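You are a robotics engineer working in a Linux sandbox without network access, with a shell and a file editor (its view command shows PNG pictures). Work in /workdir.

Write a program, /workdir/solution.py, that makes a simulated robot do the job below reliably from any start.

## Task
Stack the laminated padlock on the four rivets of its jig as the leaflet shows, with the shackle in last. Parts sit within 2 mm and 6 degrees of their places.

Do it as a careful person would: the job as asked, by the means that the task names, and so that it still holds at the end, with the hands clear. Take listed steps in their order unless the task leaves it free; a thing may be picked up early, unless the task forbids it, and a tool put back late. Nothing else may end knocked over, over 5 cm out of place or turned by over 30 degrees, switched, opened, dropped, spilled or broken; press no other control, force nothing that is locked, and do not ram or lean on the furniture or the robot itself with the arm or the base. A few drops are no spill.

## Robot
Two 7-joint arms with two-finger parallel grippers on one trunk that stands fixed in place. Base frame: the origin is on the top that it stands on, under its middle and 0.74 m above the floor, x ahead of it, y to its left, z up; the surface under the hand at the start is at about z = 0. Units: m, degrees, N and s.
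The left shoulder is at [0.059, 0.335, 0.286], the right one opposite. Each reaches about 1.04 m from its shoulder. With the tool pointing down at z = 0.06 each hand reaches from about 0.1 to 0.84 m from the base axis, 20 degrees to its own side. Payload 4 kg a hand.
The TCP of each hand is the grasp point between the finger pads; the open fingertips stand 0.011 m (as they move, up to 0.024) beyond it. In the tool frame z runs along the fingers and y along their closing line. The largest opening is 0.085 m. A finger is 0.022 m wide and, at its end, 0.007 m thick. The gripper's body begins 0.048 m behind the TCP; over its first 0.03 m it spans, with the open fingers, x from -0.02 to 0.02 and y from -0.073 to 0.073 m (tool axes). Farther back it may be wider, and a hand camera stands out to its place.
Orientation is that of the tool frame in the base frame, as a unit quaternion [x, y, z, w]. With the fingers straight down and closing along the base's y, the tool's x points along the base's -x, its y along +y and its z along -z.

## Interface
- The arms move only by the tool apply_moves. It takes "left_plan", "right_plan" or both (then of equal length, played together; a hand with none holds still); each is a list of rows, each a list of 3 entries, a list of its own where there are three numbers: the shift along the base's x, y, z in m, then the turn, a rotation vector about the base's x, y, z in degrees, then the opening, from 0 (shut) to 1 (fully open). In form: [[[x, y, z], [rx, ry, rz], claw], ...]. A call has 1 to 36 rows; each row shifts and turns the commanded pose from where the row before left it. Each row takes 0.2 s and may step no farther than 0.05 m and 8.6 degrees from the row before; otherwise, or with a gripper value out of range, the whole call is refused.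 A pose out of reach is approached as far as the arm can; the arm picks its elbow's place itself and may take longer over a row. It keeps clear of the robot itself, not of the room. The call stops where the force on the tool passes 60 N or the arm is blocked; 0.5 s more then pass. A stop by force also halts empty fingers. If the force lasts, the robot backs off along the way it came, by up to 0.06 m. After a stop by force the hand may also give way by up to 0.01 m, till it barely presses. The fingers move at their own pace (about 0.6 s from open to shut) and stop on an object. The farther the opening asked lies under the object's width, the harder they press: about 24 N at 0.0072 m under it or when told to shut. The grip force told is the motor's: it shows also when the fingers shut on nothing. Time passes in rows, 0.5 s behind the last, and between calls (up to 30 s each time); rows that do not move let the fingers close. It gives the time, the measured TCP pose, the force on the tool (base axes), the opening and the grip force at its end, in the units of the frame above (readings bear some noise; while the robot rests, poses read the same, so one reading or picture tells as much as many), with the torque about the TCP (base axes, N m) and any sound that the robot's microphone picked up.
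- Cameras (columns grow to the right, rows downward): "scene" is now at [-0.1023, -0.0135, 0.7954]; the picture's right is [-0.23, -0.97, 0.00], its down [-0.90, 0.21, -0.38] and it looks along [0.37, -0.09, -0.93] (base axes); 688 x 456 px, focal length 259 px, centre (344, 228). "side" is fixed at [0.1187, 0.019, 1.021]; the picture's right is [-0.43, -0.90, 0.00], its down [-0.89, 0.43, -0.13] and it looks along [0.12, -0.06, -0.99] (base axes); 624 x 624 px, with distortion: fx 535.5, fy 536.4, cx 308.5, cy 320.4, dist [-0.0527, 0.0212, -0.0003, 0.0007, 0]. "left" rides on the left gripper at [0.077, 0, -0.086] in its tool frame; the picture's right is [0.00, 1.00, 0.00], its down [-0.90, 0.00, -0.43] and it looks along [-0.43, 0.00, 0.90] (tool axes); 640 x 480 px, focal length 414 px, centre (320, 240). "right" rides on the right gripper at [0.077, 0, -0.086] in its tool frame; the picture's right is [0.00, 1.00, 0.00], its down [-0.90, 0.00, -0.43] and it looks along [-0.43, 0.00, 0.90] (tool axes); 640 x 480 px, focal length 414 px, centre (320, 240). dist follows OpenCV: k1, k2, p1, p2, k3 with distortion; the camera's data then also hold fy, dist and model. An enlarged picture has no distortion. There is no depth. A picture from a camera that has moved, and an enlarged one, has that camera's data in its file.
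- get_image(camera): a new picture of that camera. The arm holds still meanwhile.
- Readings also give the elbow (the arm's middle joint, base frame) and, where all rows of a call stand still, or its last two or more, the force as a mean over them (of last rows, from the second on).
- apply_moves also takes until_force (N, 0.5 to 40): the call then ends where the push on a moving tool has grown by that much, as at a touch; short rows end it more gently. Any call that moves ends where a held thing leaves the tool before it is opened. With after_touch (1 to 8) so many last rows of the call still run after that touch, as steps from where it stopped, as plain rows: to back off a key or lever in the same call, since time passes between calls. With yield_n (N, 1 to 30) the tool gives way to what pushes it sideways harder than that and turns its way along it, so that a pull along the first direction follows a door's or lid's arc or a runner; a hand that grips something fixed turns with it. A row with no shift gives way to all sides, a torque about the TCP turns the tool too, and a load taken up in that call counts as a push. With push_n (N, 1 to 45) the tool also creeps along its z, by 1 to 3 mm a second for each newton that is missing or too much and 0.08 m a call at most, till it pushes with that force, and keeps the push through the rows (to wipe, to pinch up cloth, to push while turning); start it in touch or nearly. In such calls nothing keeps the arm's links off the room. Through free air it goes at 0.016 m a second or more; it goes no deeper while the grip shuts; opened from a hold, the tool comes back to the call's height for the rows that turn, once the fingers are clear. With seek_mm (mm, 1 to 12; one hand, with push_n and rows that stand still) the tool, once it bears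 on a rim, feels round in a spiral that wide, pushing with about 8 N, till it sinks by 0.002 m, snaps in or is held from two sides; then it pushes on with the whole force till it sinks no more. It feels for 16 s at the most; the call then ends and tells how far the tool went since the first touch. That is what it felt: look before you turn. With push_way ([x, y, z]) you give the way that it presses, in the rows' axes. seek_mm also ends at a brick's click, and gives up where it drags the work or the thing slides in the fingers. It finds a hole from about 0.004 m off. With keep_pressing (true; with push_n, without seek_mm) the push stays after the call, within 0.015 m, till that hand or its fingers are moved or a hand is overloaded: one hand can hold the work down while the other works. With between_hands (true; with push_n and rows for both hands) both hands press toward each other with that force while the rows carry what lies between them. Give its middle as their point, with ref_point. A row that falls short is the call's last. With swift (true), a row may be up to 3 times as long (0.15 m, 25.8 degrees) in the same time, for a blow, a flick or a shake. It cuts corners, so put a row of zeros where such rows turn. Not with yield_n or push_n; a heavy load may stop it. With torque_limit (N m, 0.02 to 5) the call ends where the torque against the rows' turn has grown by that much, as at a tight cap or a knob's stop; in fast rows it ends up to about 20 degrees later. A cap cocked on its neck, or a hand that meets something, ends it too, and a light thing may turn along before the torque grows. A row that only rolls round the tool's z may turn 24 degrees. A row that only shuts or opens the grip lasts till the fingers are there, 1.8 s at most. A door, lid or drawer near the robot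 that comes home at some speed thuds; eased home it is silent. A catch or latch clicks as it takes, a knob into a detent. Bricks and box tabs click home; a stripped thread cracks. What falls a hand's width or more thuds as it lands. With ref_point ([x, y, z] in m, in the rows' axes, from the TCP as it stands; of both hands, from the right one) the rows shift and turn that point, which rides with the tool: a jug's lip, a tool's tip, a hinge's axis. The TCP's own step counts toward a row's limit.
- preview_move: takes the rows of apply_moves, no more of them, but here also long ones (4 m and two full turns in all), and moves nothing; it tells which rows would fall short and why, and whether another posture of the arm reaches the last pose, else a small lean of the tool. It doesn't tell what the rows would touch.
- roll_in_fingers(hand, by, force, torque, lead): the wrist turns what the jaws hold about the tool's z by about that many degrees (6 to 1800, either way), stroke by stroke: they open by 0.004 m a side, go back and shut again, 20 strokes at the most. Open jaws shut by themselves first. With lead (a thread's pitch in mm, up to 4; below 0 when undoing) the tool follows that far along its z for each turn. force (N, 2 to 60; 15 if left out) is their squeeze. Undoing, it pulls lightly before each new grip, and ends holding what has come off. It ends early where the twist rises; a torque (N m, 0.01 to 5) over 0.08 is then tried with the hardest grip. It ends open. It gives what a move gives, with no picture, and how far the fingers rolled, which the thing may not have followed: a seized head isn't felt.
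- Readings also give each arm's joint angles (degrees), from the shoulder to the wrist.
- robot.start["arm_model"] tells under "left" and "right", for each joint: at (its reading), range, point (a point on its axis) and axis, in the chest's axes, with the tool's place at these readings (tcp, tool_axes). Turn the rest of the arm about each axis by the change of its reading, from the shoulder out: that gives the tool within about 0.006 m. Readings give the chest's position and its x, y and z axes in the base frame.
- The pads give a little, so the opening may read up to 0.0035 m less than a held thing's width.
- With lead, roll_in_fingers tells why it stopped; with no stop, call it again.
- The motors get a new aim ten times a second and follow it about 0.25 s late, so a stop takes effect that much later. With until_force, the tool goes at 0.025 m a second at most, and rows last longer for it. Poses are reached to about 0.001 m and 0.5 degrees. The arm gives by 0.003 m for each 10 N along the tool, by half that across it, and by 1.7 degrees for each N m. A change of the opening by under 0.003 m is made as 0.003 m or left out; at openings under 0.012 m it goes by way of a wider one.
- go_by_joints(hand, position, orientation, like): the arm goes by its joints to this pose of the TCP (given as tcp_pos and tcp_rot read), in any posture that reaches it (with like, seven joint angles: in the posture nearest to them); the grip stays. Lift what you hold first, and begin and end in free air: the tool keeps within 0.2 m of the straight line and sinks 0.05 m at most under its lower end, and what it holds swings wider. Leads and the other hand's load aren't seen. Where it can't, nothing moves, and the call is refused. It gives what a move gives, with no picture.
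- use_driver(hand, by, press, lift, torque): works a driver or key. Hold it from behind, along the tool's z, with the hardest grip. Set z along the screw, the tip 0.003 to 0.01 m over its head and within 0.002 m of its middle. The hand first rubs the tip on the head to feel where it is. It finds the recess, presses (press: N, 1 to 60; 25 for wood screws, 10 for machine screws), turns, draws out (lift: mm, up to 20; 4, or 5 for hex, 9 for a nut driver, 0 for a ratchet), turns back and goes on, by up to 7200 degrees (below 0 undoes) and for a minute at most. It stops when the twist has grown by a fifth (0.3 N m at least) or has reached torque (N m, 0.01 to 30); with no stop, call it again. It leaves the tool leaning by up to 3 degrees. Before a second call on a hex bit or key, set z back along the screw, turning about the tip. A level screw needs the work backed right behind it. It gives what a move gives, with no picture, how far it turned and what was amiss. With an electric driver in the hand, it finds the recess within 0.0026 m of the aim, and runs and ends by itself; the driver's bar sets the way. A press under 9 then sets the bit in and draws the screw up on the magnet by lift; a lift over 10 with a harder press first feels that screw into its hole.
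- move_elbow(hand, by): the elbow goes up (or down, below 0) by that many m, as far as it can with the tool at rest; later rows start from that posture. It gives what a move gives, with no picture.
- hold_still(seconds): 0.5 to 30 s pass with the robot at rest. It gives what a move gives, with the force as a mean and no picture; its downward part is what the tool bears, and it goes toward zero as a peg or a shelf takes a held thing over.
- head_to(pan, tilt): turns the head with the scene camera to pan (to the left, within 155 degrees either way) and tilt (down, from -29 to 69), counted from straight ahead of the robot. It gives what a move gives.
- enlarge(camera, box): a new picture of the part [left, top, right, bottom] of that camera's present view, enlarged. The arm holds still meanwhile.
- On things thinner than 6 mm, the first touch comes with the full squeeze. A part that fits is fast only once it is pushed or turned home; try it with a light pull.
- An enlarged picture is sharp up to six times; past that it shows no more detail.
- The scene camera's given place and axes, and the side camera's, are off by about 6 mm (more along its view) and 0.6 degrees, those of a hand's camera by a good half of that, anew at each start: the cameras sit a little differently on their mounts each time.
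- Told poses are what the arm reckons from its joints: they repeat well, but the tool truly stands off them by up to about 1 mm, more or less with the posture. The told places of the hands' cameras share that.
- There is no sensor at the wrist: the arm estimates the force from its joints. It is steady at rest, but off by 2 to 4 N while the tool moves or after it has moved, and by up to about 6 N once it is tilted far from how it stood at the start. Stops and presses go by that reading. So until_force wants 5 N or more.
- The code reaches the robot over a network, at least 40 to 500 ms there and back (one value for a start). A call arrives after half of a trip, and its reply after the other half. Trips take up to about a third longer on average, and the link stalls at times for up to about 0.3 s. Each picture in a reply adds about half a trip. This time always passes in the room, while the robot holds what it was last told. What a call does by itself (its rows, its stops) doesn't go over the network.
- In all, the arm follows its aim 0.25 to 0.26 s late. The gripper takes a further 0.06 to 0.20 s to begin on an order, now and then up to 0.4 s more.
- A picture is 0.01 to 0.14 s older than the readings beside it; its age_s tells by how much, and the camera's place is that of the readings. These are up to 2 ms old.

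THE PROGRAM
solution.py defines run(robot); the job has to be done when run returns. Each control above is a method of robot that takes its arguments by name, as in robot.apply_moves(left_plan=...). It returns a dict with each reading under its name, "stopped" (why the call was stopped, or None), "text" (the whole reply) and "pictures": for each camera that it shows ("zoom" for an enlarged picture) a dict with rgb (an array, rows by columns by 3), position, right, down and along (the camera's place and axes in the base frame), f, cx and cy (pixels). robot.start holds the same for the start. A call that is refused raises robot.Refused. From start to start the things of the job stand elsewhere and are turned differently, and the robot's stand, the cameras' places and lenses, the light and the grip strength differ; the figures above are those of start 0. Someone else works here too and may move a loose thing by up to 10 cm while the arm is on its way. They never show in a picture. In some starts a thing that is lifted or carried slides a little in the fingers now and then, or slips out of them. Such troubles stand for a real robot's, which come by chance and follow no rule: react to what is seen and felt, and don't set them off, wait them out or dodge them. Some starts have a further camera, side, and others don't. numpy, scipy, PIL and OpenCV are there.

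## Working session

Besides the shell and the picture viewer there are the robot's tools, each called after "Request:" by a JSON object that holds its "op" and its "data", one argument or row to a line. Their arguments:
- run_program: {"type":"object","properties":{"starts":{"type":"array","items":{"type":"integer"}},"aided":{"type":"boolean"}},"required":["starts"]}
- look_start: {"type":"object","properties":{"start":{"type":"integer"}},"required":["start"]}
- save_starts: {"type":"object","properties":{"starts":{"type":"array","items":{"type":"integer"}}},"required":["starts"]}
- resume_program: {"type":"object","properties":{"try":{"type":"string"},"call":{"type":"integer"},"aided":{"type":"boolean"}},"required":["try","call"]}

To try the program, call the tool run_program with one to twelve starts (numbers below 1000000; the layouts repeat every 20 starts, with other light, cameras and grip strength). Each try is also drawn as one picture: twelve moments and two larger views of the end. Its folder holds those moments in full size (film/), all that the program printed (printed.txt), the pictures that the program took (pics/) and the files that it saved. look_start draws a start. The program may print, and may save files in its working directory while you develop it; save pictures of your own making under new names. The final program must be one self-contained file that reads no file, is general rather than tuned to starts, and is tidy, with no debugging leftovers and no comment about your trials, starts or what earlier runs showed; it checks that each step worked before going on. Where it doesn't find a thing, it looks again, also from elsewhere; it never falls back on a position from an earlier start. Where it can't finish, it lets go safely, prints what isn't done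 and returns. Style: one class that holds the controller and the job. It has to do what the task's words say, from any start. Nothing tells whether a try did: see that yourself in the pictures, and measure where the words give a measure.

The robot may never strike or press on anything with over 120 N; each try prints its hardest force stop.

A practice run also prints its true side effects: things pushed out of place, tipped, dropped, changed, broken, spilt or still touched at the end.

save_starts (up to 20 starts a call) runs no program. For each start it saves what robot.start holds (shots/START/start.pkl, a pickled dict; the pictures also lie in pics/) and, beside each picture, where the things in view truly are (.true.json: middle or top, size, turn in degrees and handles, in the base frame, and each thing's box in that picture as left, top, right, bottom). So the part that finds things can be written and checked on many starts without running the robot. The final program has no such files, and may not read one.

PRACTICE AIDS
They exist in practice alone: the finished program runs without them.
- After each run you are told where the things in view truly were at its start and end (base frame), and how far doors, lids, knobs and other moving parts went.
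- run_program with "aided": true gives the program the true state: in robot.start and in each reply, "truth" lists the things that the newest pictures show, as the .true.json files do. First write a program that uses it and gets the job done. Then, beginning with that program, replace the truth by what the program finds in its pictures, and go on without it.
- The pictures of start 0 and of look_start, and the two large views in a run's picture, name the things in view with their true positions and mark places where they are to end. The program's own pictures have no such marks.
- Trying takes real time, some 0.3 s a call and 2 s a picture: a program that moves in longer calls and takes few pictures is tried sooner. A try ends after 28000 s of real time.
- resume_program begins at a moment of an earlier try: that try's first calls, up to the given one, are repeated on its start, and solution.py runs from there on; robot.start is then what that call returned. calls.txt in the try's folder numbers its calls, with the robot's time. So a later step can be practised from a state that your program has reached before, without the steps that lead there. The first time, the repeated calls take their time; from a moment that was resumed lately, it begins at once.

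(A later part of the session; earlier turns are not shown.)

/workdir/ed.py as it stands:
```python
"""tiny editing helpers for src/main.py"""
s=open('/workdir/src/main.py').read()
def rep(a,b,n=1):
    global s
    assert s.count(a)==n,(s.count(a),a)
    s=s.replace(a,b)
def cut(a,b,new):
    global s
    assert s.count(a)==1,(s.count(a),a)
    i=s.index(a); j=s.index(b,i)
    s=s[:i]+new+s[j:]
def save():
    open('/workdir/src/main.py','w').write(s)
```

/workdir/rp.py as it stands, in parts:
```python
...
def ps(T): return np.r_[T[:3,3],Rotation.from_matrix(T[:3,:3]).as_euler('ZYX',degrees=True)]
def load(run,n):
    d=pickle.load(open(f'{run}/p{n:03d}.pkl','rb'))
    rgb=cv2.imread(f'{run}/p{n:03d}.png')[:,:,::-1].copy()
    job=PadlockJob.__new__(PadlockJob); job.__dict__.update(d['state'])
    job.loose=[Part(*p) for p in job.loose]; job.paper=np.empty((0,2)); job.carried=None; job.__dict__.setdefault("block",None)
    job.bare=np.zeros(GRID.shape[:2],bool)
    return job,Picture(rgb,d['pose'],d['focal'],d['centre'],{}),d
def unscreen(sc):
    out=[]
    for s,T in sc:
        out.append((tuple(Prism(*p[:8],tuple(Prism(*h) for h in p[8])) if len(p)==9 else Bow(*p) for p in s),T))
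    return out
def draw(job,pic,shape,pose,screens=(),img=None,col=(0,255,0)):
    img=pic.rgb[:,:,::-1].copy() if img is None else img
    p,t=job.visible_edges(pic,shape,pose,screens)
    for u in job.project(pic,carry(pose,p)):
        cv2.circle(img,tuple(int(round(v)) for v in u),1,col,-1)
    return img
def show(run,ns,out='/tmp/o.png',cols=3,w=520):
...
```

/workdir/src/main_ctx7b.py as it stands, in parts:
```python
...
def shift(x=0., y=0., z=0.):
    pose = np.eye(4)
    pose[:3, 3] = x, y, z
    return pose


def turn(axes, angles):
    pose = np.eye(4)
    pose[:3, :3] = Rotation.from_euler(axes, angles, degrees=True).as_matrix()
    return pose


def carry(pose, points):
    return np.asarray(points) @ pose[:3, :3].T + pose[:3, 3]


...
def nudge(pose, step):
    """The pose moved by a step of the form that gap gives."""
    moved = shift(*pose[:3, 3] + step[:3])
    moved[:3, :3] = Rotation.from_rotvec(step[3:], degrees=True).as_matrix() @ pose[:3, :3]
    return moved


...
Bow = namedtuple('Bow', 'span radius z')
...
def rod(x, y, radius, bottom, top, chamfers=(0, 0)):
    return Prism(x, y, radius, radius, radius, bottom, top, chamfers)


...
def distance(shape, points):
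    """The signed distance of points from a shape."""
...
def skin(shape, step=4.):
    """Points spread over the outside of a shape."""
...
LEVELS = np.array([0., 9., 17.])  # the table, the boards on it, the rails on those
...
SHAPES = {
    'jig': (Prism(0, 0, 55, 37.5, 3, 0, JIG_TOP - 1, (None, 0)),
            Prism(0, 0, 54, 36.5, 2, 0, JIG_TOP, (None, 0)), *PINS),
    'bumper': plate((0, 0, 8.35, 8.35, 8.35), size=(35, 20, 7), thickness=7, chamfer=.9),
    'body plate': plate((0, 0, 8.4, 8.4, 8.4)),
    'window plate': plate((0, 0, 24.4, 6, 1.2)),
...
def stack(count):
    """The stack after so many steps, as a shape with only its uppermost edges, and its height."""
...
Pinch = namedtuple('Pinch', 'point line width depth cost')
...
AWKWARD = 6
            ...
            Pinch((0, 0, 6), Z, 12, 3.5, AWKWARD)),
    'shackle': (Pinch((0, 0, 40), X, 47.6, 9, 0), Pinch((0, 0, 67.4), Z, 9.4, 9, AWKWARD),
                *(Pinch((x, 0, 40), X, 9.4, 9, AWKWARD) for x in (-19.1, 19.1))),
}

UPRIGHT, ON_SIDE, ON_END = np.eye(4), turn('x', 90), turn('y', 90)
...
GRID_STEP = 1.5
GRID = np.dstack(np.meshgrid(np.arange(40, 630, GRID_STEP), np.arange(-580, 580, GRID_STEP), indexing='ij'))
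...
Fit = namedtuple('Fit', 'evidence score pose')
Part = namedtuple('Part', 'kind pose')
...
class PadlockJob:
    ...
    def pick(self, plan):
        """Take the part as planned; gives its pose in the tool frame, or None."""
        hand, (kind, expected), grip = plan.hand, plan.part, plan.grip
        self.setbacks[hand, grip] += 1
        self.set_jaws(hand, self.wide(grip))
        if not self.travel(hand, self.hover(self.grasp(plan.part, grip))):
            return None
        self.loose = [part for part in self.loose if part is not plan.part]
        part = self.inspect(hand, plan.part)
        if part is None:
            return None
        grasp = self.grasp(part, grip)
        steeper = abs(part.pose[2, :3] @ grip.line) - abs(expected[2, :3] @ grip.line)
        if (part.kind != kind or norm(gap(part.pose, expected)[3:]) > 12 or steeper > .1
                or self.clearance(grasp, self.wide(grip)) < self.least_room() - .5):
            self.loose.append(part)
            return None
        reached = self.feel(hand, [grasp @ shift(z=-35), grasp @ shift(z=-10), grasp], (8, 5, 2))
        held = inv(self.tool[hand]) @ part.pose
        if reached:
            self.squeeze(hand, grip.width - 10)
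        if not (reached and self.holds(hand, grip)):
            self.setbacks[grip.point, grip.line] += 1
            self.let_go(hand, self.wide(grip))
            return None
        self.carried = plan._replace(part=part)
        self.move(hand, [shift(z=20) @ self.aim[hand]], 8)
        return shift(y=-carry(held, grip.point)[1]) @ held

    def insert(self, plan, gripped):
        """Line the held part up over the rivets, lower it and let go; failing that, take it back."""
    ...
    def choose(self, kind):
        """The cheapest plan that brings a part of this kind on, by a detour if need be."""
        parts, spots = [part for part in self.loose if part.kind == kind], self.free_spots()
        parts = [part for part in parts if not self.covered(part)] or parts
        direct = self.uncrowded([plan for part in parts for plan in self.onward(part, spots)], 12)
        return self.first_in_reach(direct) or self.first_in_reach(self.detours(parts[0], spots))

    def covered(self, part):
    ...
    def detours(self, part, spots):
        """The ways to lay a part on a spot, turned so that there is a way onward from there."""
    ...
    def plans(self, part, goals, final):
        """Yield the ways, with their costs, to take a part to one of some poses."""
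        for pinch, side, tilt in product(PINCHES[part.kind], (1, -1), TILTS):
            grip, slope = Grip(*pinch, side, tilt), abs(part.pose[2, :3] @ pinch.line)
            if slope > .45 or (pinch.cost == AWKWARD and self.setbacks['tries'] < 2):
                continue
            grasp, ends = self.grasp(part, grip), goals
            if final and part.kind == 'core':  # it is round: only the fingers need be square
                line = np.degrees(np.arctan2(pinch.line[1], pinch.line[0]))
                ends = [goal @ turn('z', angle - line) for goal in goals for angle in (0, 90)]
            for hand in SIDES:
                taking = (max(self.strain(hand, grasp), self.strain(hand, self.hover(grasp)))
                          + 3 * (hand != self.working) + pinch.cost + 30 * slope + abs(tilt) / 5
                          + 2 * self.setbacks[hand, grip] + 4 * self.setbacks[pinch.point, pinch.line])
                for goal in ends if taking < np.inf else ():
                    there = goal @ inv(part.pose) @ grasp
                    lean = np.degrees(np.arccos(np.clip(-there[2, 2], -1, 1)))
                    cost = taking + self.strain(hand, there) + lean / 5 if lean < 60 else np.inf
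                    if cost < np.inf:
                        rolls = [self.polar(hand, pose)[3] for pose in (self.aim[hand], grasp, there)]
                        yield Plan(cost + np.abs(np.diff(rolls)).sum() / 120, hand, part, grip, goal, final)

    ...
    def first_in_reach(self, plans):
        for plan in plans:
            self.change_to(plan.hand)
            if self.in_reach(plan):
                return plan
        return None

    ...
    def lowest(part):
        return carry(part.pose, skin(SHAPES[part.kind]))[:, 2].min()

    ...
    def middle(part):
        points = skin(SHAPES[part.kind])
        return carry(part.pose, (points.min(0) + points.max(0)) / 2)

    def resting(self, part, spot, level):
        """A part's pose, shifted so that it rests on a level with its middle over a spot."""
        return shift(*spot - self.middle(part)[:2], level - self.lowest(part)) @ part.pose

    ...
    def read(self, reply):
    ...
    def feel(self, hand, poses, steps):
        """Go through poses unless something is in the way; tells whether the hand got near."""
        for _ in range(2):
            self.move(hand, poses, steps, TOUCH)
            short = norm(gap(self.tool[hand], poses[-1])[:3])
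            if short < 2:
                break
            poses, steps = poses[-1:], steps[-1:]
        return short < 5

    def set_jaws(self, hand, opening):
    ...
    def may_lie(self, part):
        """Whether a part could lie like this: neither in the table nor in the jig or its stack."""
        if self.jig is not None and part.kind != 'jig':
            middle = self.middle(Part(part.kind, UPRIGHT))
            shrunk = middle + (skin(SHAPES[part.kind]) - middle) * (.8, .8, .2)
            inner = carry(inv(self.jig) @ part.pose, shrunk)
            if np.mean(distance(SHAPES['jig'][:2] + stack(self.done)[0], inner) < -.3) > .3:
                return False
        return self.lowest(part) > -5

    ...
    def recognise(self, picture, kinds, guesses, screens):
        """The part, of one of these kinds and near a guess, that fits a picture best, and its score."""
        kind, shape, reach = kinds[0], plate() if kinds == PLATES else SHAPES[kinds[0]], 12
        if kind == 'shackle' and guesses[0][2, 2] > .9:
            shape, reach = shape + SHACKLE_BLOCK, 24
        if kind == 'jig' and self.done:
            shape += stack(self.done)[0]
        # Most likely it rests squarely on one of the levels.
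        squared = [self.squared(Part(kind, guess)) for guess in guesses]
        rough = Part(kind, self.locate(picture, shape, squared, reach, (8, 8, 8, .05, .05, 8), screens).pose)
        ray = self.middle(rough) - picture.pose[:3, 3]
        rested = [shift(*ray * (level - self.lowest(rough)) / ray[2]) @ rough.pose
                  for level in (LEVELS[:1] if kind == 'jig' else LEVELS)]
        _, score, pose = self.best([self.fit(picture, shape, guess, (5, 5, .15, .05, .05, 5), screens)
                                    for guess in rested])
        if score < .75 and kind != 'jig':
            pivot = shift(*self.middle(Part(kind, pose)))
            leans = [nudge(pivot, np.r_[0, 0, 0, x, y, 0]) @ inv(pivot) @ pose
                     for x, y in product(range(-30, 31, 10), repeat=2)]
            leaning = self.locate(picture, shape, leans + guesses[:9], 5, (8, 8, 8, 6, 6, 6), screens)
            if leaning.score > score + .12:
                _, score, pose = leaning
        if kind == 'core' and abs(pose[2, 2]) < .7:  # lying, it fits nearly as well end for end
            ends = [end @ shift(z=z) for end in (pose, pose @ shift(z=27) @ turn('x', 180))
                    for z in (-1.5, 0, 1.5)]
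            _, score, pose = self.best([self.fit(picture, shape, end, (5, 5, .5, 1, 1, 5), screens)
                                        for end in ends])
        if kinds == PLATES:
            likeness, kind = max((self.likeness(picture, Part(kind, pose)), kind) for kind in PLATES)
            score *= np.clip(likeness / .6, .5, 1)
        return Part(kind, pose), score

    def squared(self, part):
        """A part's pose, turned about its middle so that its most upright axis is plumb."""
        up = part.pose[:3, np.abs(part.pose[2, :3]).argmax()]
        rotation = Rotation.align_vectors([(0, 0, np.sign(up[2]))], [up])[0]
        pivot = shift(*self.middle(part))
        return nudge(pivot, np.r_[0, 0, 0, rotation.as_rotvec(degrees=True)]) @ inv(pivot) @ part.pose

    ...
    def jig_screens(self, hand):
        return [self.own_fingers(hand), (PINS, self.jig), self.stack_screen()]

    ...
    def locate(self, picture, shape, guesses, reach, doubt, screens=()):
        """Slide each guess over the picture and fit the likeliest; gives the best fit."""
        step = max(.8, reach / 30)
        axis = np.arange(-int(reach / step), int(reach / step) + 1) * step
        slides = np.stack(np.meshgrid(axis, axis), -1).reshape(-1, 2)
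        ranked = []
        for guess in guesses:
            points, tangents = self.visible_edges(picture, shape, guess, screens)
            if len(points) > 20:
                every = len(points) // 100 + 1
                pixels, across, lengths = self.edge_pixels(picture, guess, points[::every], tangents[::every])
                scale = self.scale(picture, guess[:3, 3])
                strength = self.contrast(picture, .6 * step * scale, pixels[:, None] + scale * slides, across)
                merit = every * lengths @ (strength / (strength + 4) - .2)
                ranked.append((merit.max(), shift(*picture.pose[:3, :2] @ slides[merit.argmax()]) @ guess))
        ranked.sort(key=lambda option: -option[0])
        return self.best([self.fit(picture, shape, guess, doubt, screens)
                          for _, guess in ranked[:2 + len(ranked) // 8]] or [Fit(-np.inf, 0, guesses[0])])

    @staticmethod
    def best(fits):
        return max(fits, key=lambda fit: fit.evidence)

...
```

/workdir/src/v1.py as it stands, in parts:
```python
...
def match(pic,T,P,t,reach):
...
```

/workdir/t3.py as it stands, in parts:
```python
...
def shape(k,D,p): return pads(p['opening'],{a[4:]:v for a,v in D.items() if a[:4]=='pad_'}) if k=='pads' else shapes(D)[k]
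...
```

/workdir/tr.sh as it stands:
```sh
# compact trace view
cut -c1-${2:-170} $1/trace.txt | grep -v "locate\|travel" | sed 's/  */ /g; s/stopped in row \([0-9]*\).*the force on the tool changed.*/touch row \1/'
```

```bash
cd /workdir && cat > /tmp/m.py <<'EOF'
import cv2,numpy as np,sys
run=sys.argv[1]; names=sys.argv[2:]
import glob
ims=[]
for n in names:
    f=glob.glob(f'{run}/pics/{int(n):03d}_*.png')[0]; im=cv2.resize(cv2.imread(f),(440,330),interpolation=cv2.INTER_AREA)
    cv2.putText(im,n,(5,22),0,.7,(255,255,255),4);cv2.putText(im,n,(5,22),0,.7,(0,0,0),2); ims.append(im)
while len(ims)%3: ims.append(0*ims[0])
cv2.imwrite('/tmp/o.png',np.vstack([np.hstack(ims[i:i+3]) for i in range(0,len(ims),3)]))
EOF
python3 /tmp/m.py runs/035_start420 229 232 236 243 254 259; cp /tmp/o.png /tmp/o1.png; python3 -c "
from rp import *
show('runs/034_start210',[107,131,137,154,159,163],w=440)"; cp /tmp/o.png /tmp/o2.png
```

```text
Traceback (most recent call last):
  File "/tmp/m.py", line 6, in <module>
    f=glob.glob(f'{run}/pics/{int(n):03d}_*.png')[0]; im=cv2.resize(cv2.imread(f),(440,330),interpolation=cv2.INTER_AREA)
      ~~~~~~~~~~~~~~~~~~~~~~~~~~~~~~~~~~~~~~~~~~~^^^
IndexError: list index out of range
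```

View /tmp/o1.png

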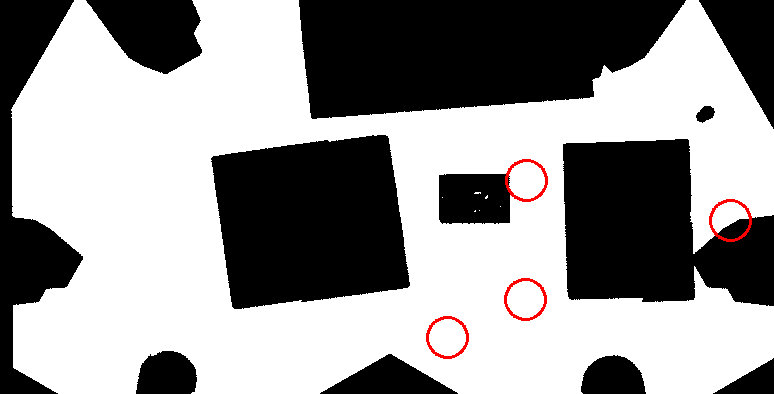

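View /tmp/o2.png

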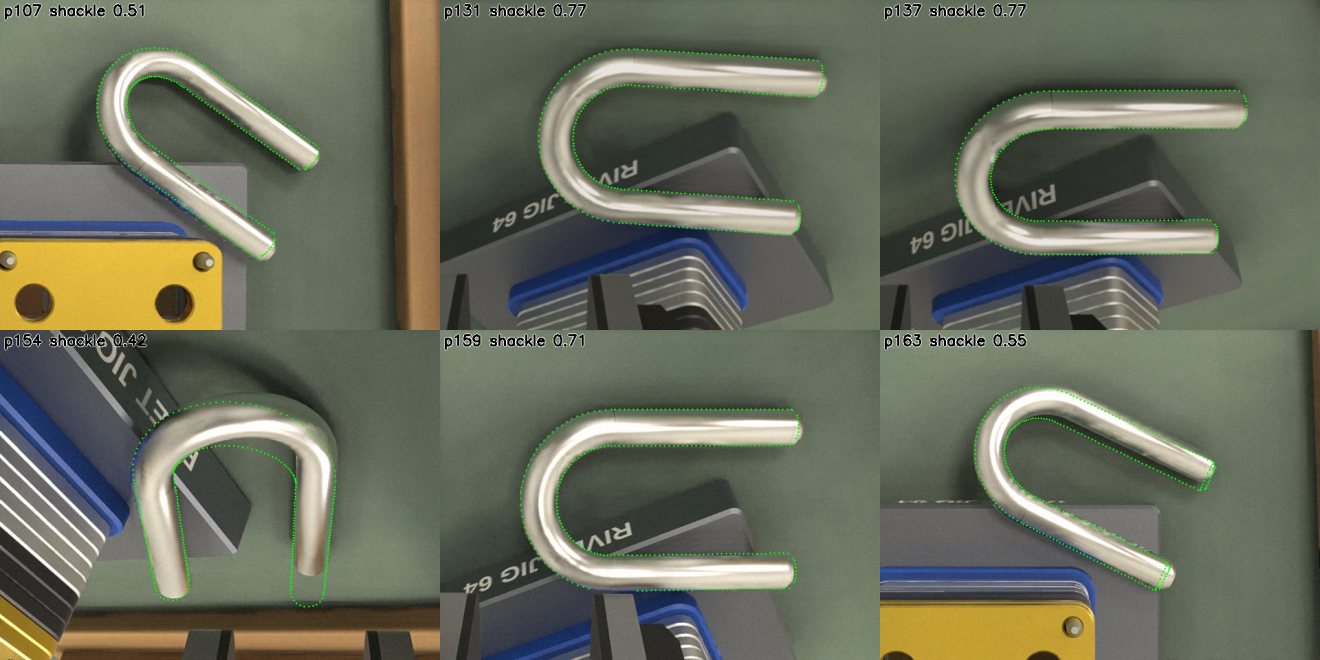

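```bash
cd /workdir && ls runs/035_start420/pics | grep png | awk -F_ '$1>=218 && $1<275' | tr '\n' ' '; python3 /tmp/m.py runs/035_start420 $(ls runs/035_start420/pics | grep png | awk -F_ '$1>=222 && $1<275{print $1+0}' | sed -n '1p;2p;5p;6p;7p;8p;13p;14p;15p')
```

```text
221_zoom.png 225_zoom.png 229_zoom.png 235_zoom.png 239_zoom.png 245_zoom.png 250_zoom.png 254_zoom.png 259_zoom.png 266_right.png 267_zoom.png 268_zoom.png 269_zoom.png 274_zoom.png 
```

View /tmp/o.png

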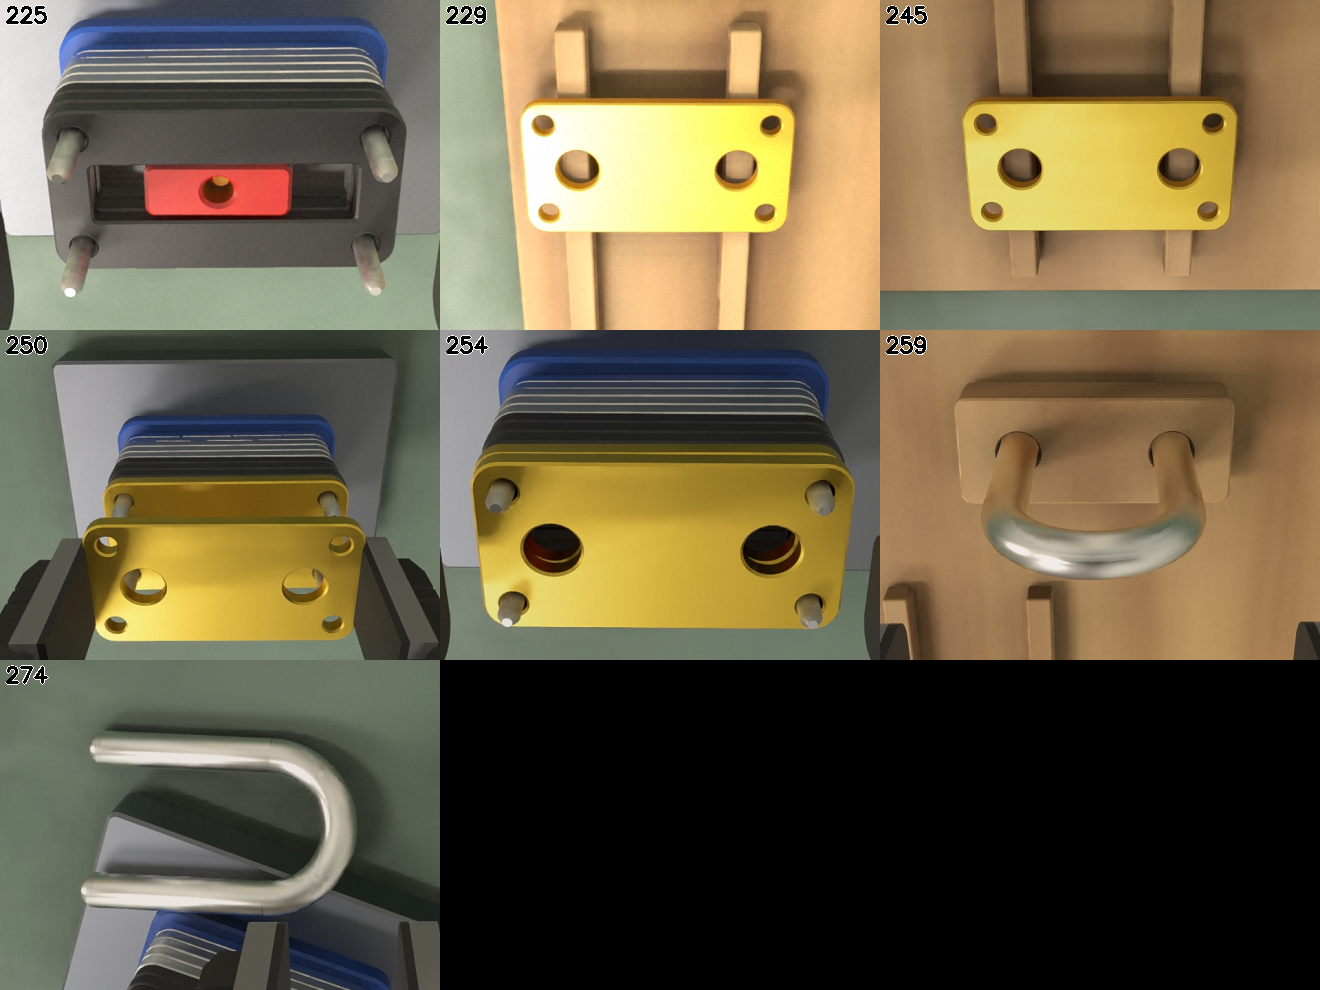

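```bash
cd /workdir && sh tr.sh runs/034_start212 200 | awk '/ADD shackle 43 False t=1141/{f=1} f{print}' | grep -v "^ *scan\|ELBOW\|shackle 0\.[0-4]\|rummage" | cut -c1-150 | head -48; cat > /tmp/s.py <<'EOF'
from rp import *
ims=[]
for run,n in (('runs/034_start216',79),('runs/034_start216',80),('runs/034_start215',None)):
    if n is None:
        import glob; n=int(sorted(glob.glob(run+'/p???.pkl'))[-1][-7:-4])
    job,pic,d=load(run,n)
    im=draw(job,pic,SHAPES['shackle'],job.jig@shift(z=43),job.jig_screens(d['hand']))
    ims.append(cv2.resize(im,(440,330),interpolation=cv2.INTER_AREA))
cv2.imwrite('/tmp/o.png',np.hstack(ims))
EOF
PYTHONPATH=/workdir python3 /tmp/s.py
```

```text
ADD shackle 43 False t=1141.9 cpu=366
 plan shackle [289.5 81.4 1.1] left (0, 0, 40) [-1 0 0] w47.6 t0 cost 39.5 final False yaw 103>13 ok True
 recognise p186 shackle 0.61 [289.2 83.1 3.2 12.4 3.4 74.5]
 move left t=1161.7 ok [ 0. -0.3 -0.4 0.2 -0.3 -0.3] F [0.3, 0.2, 0.6] w 58.5 
 squeeze t=1163.3 w 47.7 force 27.4
 pick [ -38.7 0.2 25. -90.3 -0.4 -105.6] w 47.7 jig [284.5 -30.5 0.9 89.5 0. 0. ]
 move left t=1171.7 SHORT [ 0.4 0.1 6.4 0.2 -0. -0.1] F [1.1, 0.6, 1.8] w 47.7 touch row 11
 move left t=1173.3 SHORT [ 0.3 0.2 6.4 0.2 -0. -0.1] F [1.2, 1.0, 2.0] w 47.7 touch row 4
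 set_down None
ADD shackle 43 False t=1176.0 cpu=371
 plan shackle [229.6 -96.3 4.7] left (0, 0, 40) [1 0 0] w47.6 t-58 cost 26.6 final True yaw 193>180 ok False
 plan shackle [229.6 -96.3 4.7] left (19.1, 0, 40) [1 0 0] w9.4 t-58 cost 32.4 final True yaw 193>180 ok False
 plan shackle [229.6 -96.3 4.7] left (0, 0, 40) [1 0 0] w47.6 t-58 cost 34.0 final True yaw 193>-0 ok False
 plan shackle [229.6 -96.3 4.7] left (0, 0, 40) [1 0 0] w47.6 t-53 cost 35.0 final True yaw 193>-0 ok False
 plan shackle [229.6 -96.3 4.7] left (-19.1, 0, 40) [1 0 0] w9.4 t-58 cost 39.2 final True yaw 193>180 ok False
 plan shackle [229.6 -96.3 4.7] left (19.1, 0, 40) [1 0 0] w9.4 t-58 cost 41.0 final True yaw 193>-0 ok False
 plan shackle [229.6 -96.3 4.7] left (-19.1, 0, 40) [1 0 0] w9.4 t-58 cost 41.6 final True yaw 193>-0 ok False
 plan shackle [229.6 -96.3 4.7] left (0, 0, 40) [1 0 0] w47.6 t0 cost 36.1 final False yaw 193>238 ok True
 recognise p187 shackle 0.60 [229.5 -95.8 -2. -76.9 -6.1 86. ]
 pick None w 58.5 jig [284.5 -30.5 0.9 89.5 0. 0. ]
 recognise p193 shackle 0.64 [229.3 -96.5 2.9 -77.3 -1. 90.7]
ADD shackle 43 False t=1199.0 cpu=378
 plan shackle [229.3 -96.5 2.9] left (0, 0, 40) [1 0 0] w47.6 t-53 cost 36.3 final True yaw 193>-0 ok False
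 plan shackle [229.3 -96.5 2.9] left (19.1, 0, 40) [1 0 0] w9.4 t-32 cost 41.1 final True yaw 193>-0 ok False
 plan shackle [229.3 -96.5 2.9] left (0, 0, 40) [-1 0 0] w47.6 t10 cost 37.3 final False yaw 13>13 ok True
 recognise p194 shackle 0.75 [230.4 -96.2 2.3 -77.3 -0.4 89.4]
 move left t=1218.6 ok [ 0.1 0.5 0.3 0.1 -0.2 -0. ] F [0.4, 1.0, 0.3] w 58.5 
 squeeze t=1220.2 w 47.7 force 28.5
 pick [ -39. 0. 26.3 -90. 0.1 -100.8] w 47.7 jig [284.5 -30.5 0.9 89.5 0. 0. ]
 move left t=1227.7 ok [-0. -0.1 1.2 -0.3 0.1 -0.1] F [0.5, 1.2, 4.1] w 47.7 
 set_down None
ADD shackle 43 False t=1230.6 cpu=383
 plan shackle [ 394.7 -111.6 4.7] left (19.1, 0, 40) [1 0 0] w9.4 t-58 cost 32.7 final True yaw 193>180 ok True
 recognise p195 shackle 0.59 [ 393.8 -111.4 4.7 -77.1 -0. 90. ]
 move left t=1247.3 ok [-0.4 -0.7 0.9 -0.1 0.2 0.1] F [-0.8, -0.9, 3.4] w 20.4 
 squeeze t=1249.0 w 9.6 force 30.2
 pick [ 12.7 -19.1 55.2 90.1 0. -147.8] w 9.6 jig [284.5 -30.5 0.9 89.5 0. 0. ]
 measure [ 11.9 -18.8 55.8 90.3 0.2 -148.5] w 9.6 jig [285.2 -29.8 -0.4 89.3 0. 0. ]
 move left t=1259.9 SHORT [-0.2 -0.2 3.2 -0.2 0. -0.1] F [1.2, 1.0, -0.3] w 9.6 touch row 18
 lower True
 confirm False
 insert None
 confirm False
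 confirm False
 confirm False
 confirm False
ADD shackle 43 False t=1710.6 cpu=632Traceback (most recent call last):
  File "/tmp/s.py", line 1, in <module>
    from rp import *
  File "/workdir/rp.py", line 2, in <module>
    import sys,pickle,cv2,numpy as np,importlib
ModuleNotFoundError: No module named 'cv2'
```

View /tmp/o.png

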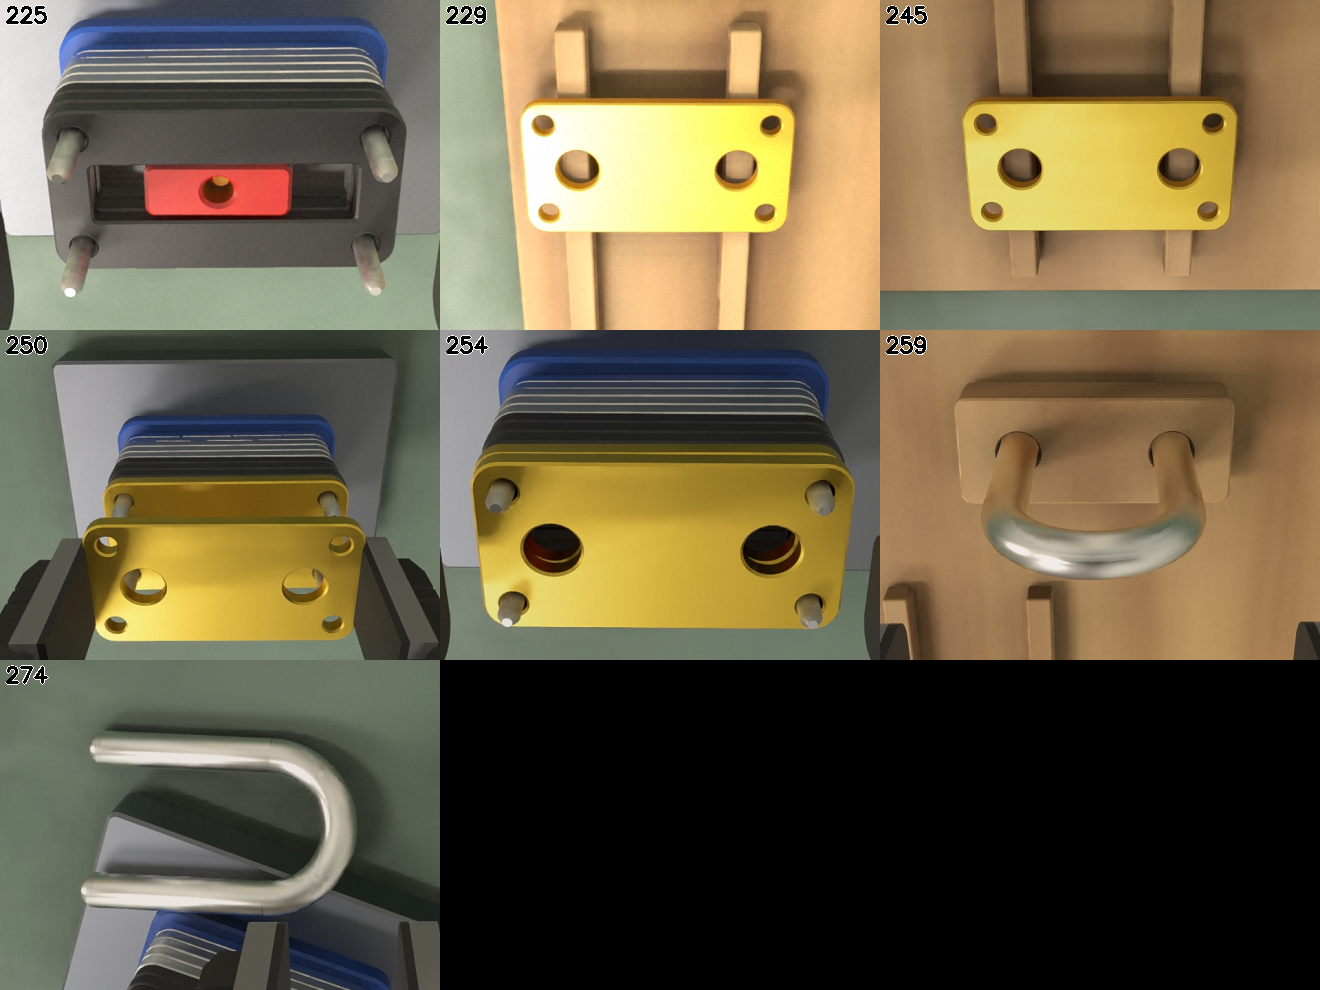

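```bash
cd /workdir && cat > /tmp/e.py <<'EOF'
import sys; sys.path.insert(0,'/workdir')
from ed import *
# pinches
rep("""    'shackle': (Pinch((0, 0, 40), X, 47.6, 9, 0), Pinch((0, 0, 67.4), Z, 9.4, 9, AWKWARD),
                *(Pinch((x, 0, 40), X, 9.4, 9, AWKWARD) for x in (-19.1, 19.1))),
""", """    'shackle': (Pinch((0, 0, 40), X, 47.6, 9, 0), Pinch((0, 0, 64.8), Z, 14.5, 9, AWKWARD),
                *(Pinch((x, 0, z), tuple(turn('z', angle)[:3, 0]), 9.4, 9, AWKWARD)
                  for x, z, angle in product((-19.1, 19.1), (36, 16), (0, -25, 25)))),
""")
rep("""            if slope > .45 or (pinch.cost == AWKWARD and self.setbacks['tries'] < 2):
                continue
""", """            hooked = final and part.kind == 'shackle'  # a finger under the bow could not rise from the stack
            if slope > .45 or (pinch.cost == AWKWARD and (hooked or self.setbacks['tries'] < 2)):
                continue
""")
rep("""        return self.first_in_reach(direct) or self.first_in_reach(self.detours(parts[0], spots))
""", """        failed = [plan for plan in direct if self.setbacks[plan.grip.point, plan.grip.line] > 1]
        fresh = [plan for plan in direct if self.setbacks[plan.grip.point, plan.grip.line] < 2]
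        return (self.first_in_reach(fresh) or self.first_in_reach(self.detours(parts[0], spots))
                or self.first_in_reach(failed))
""")
# squeeze even when the fingertips land a little early
rep("""        reached = self.feel(hand, [grasp @ shift(z=-35), grasp @ shift(z=-10), grasp], (8, 5, 2))
""", """        short = self.feel(hand, [grasp @ shift(z=-35), grasp @ shift(z=-10), grasp], (8, 5, 2))
        reached = short < (8 if self.setbacks[grip.point, grip.line] else 5)
""")
rep('''"""Go through poses unless something is in the way; tells whether the hand got near."""''',
    '''"""Go through poses unless something is in the way; gives how far the hand fell short."""''')
rep("        return short < 5\n", "        return short\n")
# leaning fits
cut("""        rough = Part(kind, self.locate(picture, shape, squared""", """        if kind == 'core' and abs(pose[2, 2]) < .7:""",
"""        rough = self.locate(picture, shape, squared, reach, (8, 8, 8, .05, .05, 8), screens)
        _, score, pose = self.settle(picture, kind, shape, [rough], .05, screens)
        if score < .75 and kind != 'jig':
            pivot = shift(*self.middle(Part(kind, rough.pose)))
            leans = [nudge(pivot, np.r_[0, 0, 0, x, y, 0]) @ inv(pivot) @ rough.pose
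                     for x, y in product(range(-30, 31, 10), repeat=2)]
            free = self.matches(picture, shape, leans + guesses[:9], 5, (8, 8, 8, 6, 6, 6), screens)
            leaning = self.settle(picture, kind, shape, free, 3, screens)
            if leaning.score > score + .12:
                _, score, pose = leaning
            aloft = self.best(free)
            if aloft.score > score + .12 and self.may_lie(Part(kind, aloft.pose)):
                _, score, pose = aloft
""")
rep("""    def squared(self, part):
""", """    def settle(self, picture, kind, shape, fits, tilt, screens):
        \"\"\"The best of some fits once each is moved along the line of sight to rest on a level.\"\"\"
        rested = []
        for fit, level in product(fits, LEVELS[:1] if kind == 'jig' else LEVELS):
            part = Part(kind, fit.pose)
            ray = self.middle(part) - picture.pose[:3, 3]
            guess = shift(*ray * (level - self.lowest(part)) / ray[2]) @ fit.pose
            rested.append(self.fit(picture, shape, guess, (5, 5, .15, tilt, tilt, 5), screens))
        possible = [fit for fit in rested if self.may_lie(Part(kind, fit.pose))]
        return self.best(possible or [fits[0]._replace(score=0)])

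    def squared(self, part):
""")
rep("""            middle = self.middle(Part(part.kind, UPRIGHT))
            shrunk = middle + (skin(SHAPES[part.kind]) - middle) * (.8, .8, .2)
            inner = carry(inv(self.jig) @ part.pose, shrunk)
            if np.mean(distance(SHAPES['jig'][:2] + stack(self.done)[0], inner) < -.3) > .3:
                return False
""", """            outer, middle = skin(SHAPES[part.kind]), self.middle(Part(part.kind, UPRIGHT))
            points = carry(inv(self.jig) @ part.pose, [outer, middle + (outer - middle) * (.8, .8, .2)])
            outer, inner = distance(SHAPES['jig'][:2] + stack(self.done)[0], points)
            if np.mean(outer < -4) > .05 or np.mean(inner < -.3) > .3:
                return False
""")
rep('''        """Slide each guess over the picture and fit the likeliest; gives the best fit."""
''', '''        return self.best(self.matches(picture, shape, guesses, reach, doubt, screens))

    def matches(self, picture, shape, guesses, reach, doubt, screens):
        """Slide each guess over the picture, by up to some reach, and fit the likeliest."""
''')
rep("""        return self.best([self.fit(picture, shape, guess, doubt, screens)
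                          for _, guess in ranked[:2 + len(ranked) // 8]] or [Fit(-np.inf, 0, guesses[0])])
""", """        return [self.fit(picture, shape, guess, doubt, screens)
                for _, guess in ranked[:2 + len(ranked) // 8]] or [Fit(-np.inf, 0, guesses[0])]
""")
save()
EOF
python3 /tmp/e.py && cat > lean_test.py <<'EOF'
from rp import *
import time,glob
def go(run,ns,kind='shackle'):
    for n in ns:
        job,pic,d=load(run,n)
        if 'rec' not in d: continue
        r=d['rec']; old=d['calls'][0]['result']; t=time.process_time()
        part,score=job.recognise(pic,r['kinds'],r['guesses'],unscreen(r['screens']))
        print(n,'%.2f'%old[1],ps(old[0]).round().astype(int),'> %.2f'%score,ps(part.pose).round().astype(int),'low %.0f %.1fs'%(job.lowest(part),time.process_time()-t))
if __name__=='__main__':
    go('runs/034_start210',[96,102,107,116,130,131,136,137,142,147,153,154,158,159,163])
    go('runs/034_start212',[107,108,123,146,178,185,186,187,193,194,195])
EOF
python3 lean_test.py 2>&1 | sed 's/  */ /g'
```

```text
96 0.56 [258 39 -2 -36 -9 92] > 0.57 [259 39 12 -35 -25 90] low -1 0.6s
102 0.52 [256 36 -6 -33 -9 84] > 0.49 [261 38 15 -38 -33 94] low -2 0.5s
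107 0.51 [258 42 2 -36 -26 92] > 0.48 [260 35 20 -30 -20 81] low 9 0.5s
116 0.57 [259 39 5 -33 -33 89] > 0.45 [262 38 20 -32 -20 85] low 9 0.5s
130 0.49 [260 34 17 -32 -26 84] > 0.50 [260 36 11 -31 -21 81] low 0 0.5s
131 0.77 [264 39 9 -35 -30 89] > 0.70 [261 40 13 -34 -25 92] low -1 0.9s
136 0.62 [262 39 11 -36 -28 91] > 0.60 [261 39 13 -36 -28 93] low -3 0.5s
137 0.77 [263 39 11 -35 -26 90] > 0.68 [261 41 13 -34 -25 90] low 0 1.0s
142 0.53 [256 37 14 -26 0 90] > 0.60 [255 38 13 -24 -27 87] low -1 0.5s
147 0.53 [255 34 -11 -30 15 74] > 0.55 [257 40 24 -27 -36 91] low 7 0.5s
153 0.64 [256 35 10 -25 -13 83] > 0.65 [256 36 9 -25 -13 83] low 0 0.5s
154 0.42 [257 43 14 -26 -12 93] > 0.41 [248 40 21 -25 -28 98] low 1 0.9s
158 0.63 [252 38 11 -26 -28 92] > 0.60 [252 38 15 -26 -30 92] low -0 0.5s
159 0.71 [254 38 10 -25 -31 89] > 0.61 [252 39 15 -25 -31 95] low -4 0.9s
163 0.55 [253 32 16 -19 27 104] > 0.57 [252 33 17 -27 -33 94] low -0 0.5s
107 0.52 [288 85 7 13 6 80] > 0.53 [288 84 7 13 7 80] low 0 0.5s
108 0.39 [289 86 14 13 0 90] > 0.58 [289 83 5 14 -2 75] low -0 0.9s
123 0.70 [289 82 0 12 3 73] > 0.56 [289 81 6 12 6 74] low -1 0.5s
146 0.43 [285 84 5 19 0 90] > 0.43 [285 84 5 19 0 90] low -0 0.5s
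178 0.63 [289 82 0 12 3 74] > 0.62 [289 81 15 10 13 74] low 6 0.5s
185 0.77 [289 81 1 13 3 76] > 0.74 [288 82 5 14 4 79] low -1 0.5s
186 0.61 [289 83 3 12 3 75] > 0.53 [290 82 5 12 3 75] low -1 1.0s
187 0.60 [229 -96 -2 -77 -6 86] > 0.41 [233 -96 14 -78 0 90] low 9 1.0s
193 0.64 [229 -96 3 -77 -1 91] > 0.60 [229 -99 18 -74 32 95] low -0 0.5s
194 0.75 [230 -96 2 -77 0 89] > 0.70 [231 -96 5 -77 -1 92] low -3 0.9s
195 0.59 [ 394 -111 5 -77 0 90] > 0.59 [ 394 -111 5 -77 0 90] low -0 0.9s
```

```bash
cd /workdir && cat > sh_test.py <<'EOF'
from rp import *
import glob,re
cases=[]
for t in sorted(glob.glob('runs/0[23][0-9]_*/trace.txt')):
    run=t[:-10]; k=0
    for l in open(t):
        m=re.match(r'\s+recognise p(\d+) shackle ([\d.]+) \[(.*)\]',l)
        if m and float(m[2])>.58:
            v=np.array(m[3].split(),float)
            if abs(abs(v[5])-90)<2 and abs(v[4])<2.5 and v[2]<6.5 and k<2:
                job,pic,d=load(run,int(m[1]))
                if 'rec' in d and pic.focal<2600 and pic.pose[2,3]<260: cases.append((run,int(m[1]))); k+=1
print(len(cases))
data=[]
for run,n in cases[:14]:
    job,pic,d=load(run,n); pose=d['calls'][0]['result'][0]
    pose=job.squared(Part('shackle',pose)); ray=job.middle(Part('shackle',pose))-pic.pose[:3,3]
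    pose=shift(*ray*(0-job.lowest(Part('shackle',pose)))/ray[2])@pose
    data.append((job,pic,pose,unscreen(d['rec']['screens'])))
def mk(s,r,L): return (rod(s,0,r,0,L,(1,None)),rod(-s,0,r,0,L,(1,None)),Bow(s,r,L))
for s,r,L in [(19.1,4.7,48.3),(19.1,4.5,48.3),(19.1,4.3,48.3),(19.1,4.1,48.3),(18.9,4.5,48.3),(18.7,4.5,48.3),(19.1,4.5,47.8),(19.1,4.5,47.3),(18.9,4.5,47.8),(18.9,4.3,47.8),(18.9,4.3,48.3),(19.1,4.3,47.8)]:
    sc=[job.fit(pic,mk(s,r,L),pose,(5,5,.15,.05,.05,5),scr).score for job,pic,pose,scr in data]
    print(s,r,L,'%.3f'%np.mean(sc),(np.array(sc)*100).round().astype(int))
job,pic,d=load('runs/034_start212',187); pose=job.fit(pic,SHAPES['shackle'],job.resting(Part('shackle',turn('z',-77)@ON_SIDE),job.middle(Part('shackle',d['calls'][0]['result'][0]))[:2],0),(5,5,.15,.05,.05,5),[]).pose
cv2.imwrite('/tmp/o.png',draw(job,pic,SHAPES['shackle'],pose,col=(255,0,255)))
EOF
python3 sh_test.py 2>&1 | tail -16
```

```text
9
19.1 4.7 48.3 0.626 [60 71 63 69 67 62 56 59 56]
19.1 4.5 48.3 0.521 [60 57 57 50 52 47 48 48 50]
19.1 4.3 48.3 0.564 [61 58 52 53 54 55 53 64 57]
19.1 4.1 48.3 0.640 [68 68 66 56 58 71 51 73 66]
18.9 4.5 48.3 0.595 [65 63 63 58 56 57 55 57 61]
18.7 4.5 48.3 0.574 [59 57 55 57 61 60 59 54 54]
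19.1 4.5 47.8 0.534 [59 59 60 51 53 49 50 49 52]
19.1 4.5 47.3 0.538 [62 51 62 47 54 49 51 51 56]
18.9 4.5 47.8 0.608 [61 65 65 58 58 60 58 59 63]
18.9 4.3 47.8 0.572 [60 56 57 50 53 56 55 66 61]
18.9 4.3 48.3 0.567 [63 59 55 51 49 53 54 65 61]
19.1 4.3 47.8 0.567 [58 59 53 54 54 56 52 65 59]
```

View /tmp/o.png

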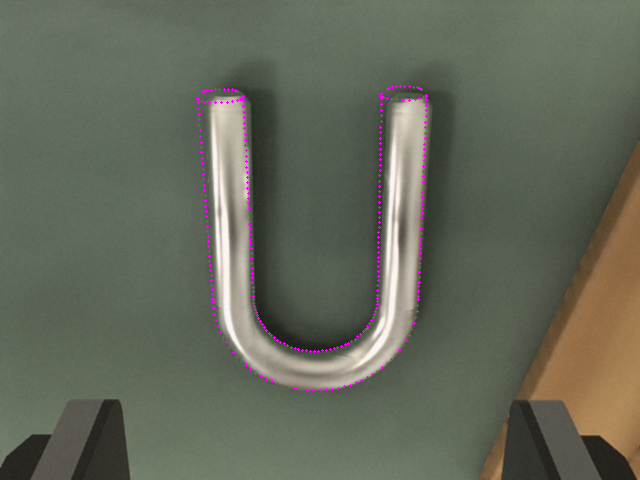

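```bash
cd /workdir && sed -i 's/^for s,r,L in .*/for s,r,L in [(19.1,4.0,48.3),(19.1,3.9,48.3),(19.1,3.8,48.3),(19.1,3.7,48.3),(19.1,3.5,48.3),(19.0,3.8,48.3),(19.0,3.8,48.0),(19.1,3.8,48.0),(18.9,3.8,48.0)]:/' sh_test.py && python3 sh_test.py 2>&1 | tail -9
```

```text
19.1 4.0 48.3 0.590 [63 64 69 56 54 48 54 57 66]
19.1 3.9 48.3 0.579 [60 57 68 58 48 65 54 54 57]
19.1 3.8 48.3 0.547 [57 41 63 60 48 57 53 57 56]
19.1 3.7 48.3 0.575 [56 47 56 59 53 68 52 63 63]
19.1 3.5 48.3 0.600 [54 69 51 59 52 71 56 61 66]
19.0 3.8 48.3 0.532 [56 41 63 51 47 58 51 55 58]
19.0 3.8 48.0 0.547 [56 42 64 51 57 61 45 56 61]
19.1 3.8 48.0 0.568 [58 41 64 60 60 60 54 58 57]
18.9 3.8 48.0 0.522 [49 41 63 50 53 60 43 49 61]
```

```bash
cd /workdir && cat > /tmp/e.py <<'EOF'
import sys; sys.path.insert(0,'/workdir')
from ed import *
rep("""        rough = self.locate(picture, shape, squared, reach, (8, 8, 8, .05, .05, 8), screens)
        _, score, pose = self.settle(picture, kind, shape, [rough], .05, screens)
        if score < .75 and kind != 'jig':
            pivot = shift(*self.middle(Part(kind, rough.pose)))
            leans = [nudge(pivot, np.r_[0, 0, 0, x, y, 0]) @ inv(pivot) @ rough.pose
""", """        rough = self.matches(picture, shape, squared, reach, (8, 8, 8, .05, .05, 8), screens)
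        _, score, pose = self.settle(picture, kind, shape, rough, .05, screens)
        if score < .75 and kind != 'jig':
            pivot = shift(*self.middle(Part(kind, pose)))
            leans = [nudge(pivot, np.r_[0, 0, 0, x, y, 0]) @ inv(pivot) @ pose
""")
rep("""            rested.append(self.fit(picture, shape, guess, (5, 5, .15, tilt, tilt, 5), screens))
        possible = [fit for fit in rested if self.may_lie(Part(kind, fit.pose))]
        return self.best(possible or [fits[0]._replace(score=0)])
""", """            evidence, score, pose = self.fit(picture, shape, guess, (5, 5, .15, tilt, tilt, 5), screens)
            if self.may_lie(Part(kind, pose)):
                trust = 1 if self.borne(Part(kind, pose)) else .75
                rested.append(Fit(evidence - (1 - trust) * 2 * abs(evidence), trust * score, pose))
        return self.best(rested or [fits[0]._replace(score=0)])

    def borne(self, part):
        \"\"\"Whether something could be under a part to keep it as it is, where the table is not bare.\"\"\"
        points = carry(part.pose, skin(SHAPES[part.kind])).astype(np.float32)
        cells = np.clip((points[:, :2] - GRID[0, 0]) / GRID_STEP, 0, np.subtract(self.bare.shape, 1))
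        feet = points[(points[:, 2] < 4) | ~self.bare[tuple(cells.astype(int).T)], :2]
        middle = self.middle(part)[:2].tolist()
        return len(feet) > 2 and cv2.pointPolygonTest(cv2.convexHull(feet), middle, True) > -3
""")
save()
EOF
python3 /tmp/e.py && python3 - <<'EOF'
s=open('/workdir/rp.py').read()
s=s.replace("    job.bare=np.zeros(GRID.shape[:2],bool)\n","""    job.bare=np.zeros(GRID.shape[:2],bool)
    for k in range(n,0,-1):
        b=pickle.load(open(f'{run}/p{k:03d}.pkl','rb'))['state'].get('bare')
        if b is not None:
            if b.size*8>=job.bare.size>b.size*8-8: job.bare=np.unpackbits(b)[:job.bare.size].reshape(job.bare.shape)>0
            break
""")
open('/workdir/rp.py','w').write(s)
EOF
python3 lean_test.py 2>&1 | sed 's/  */ /g' | sed 's/\[[^>]*>/>/'
```

```text
96 0.56 > 0.56 [259 39 13 -36 -25 91] low -1 0.6s
102 0.52 > 0.47 [262 37 13 -39 -25 90] low 0 0.6s
107 0.51 > 0.48 [260 37 11 -32 -20 82] low 0 0.5s
116 0.57 > 0.55 [260 39 13 -36 -25 91] low -1 0.5s
130 0.49 > 0.50 [260 36 11 -32 -20 82] low 0 0.5s
131 0.77 > 0.71 [261 40 13 -34 -25 92] low -1 1.0s
136 0.62 > 0.56 [263 38 11 -34 -17 85] low 1 0.5s
137 0.77 > 0.68 [261 41 13 -34 -25 90] low 0 1.0s
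142 0.53 > 0.55 [256 37 10 -24 -16 81] low 0 0.5s
147 0.53 > 0.49 [257 38 19 -29 -31 95] low 1 0.5s
153 0.64 > 0.65 [256 36 9 -25 -13 83] low 0 0.5s
154 0.42 > 0.63 [254 38 10 -26 -24 89] low -2 1.1s
158 0.63 > 0.58 [253 36 11 -24 -15 83] low 2 0.5s
159 0.71 > 0.65 [253 39 13 -25 -26 91] low -1 1.0s
163 0.55 > 0.55 [253 34 11 -24 -17 85] low 1 0.5s
107 0.52 > 0.52 [288 85 7 13 6 80] low 0 0.5s
108 0.39 > 0.51 [290 83 6 13 -1 77] low 1 1.0s
123 0.70 > 0.66 [289 82 6 11 6 73] low -1 0.5s
146 0.43 > 0.43 [285 84 5 19 0 90] low -0 0.5s
178 0.63 > 0.61 [289 82 6 12 6 75] low -1 0.5s
185 0.77 > 0.73 [288 82 6 13 5 78] low -1 0.5s
186 0.61 > 0.51 [289 84 5 13 1 77] low 0 1.0s
187 0.60 > 0.42 [231 -97 5 -79 0 90] low -0 1.1s
193 0.64 > 0.63 [229 -96 6 -77 -1 94] low -4 0.5s
194 0.75 > 0.71 [231 -96 5 -77 0 92] low -3 1.0s
195 0.59 > 0.59 [ 394 -111 5 -77 0 90] low -0 1.0s
```

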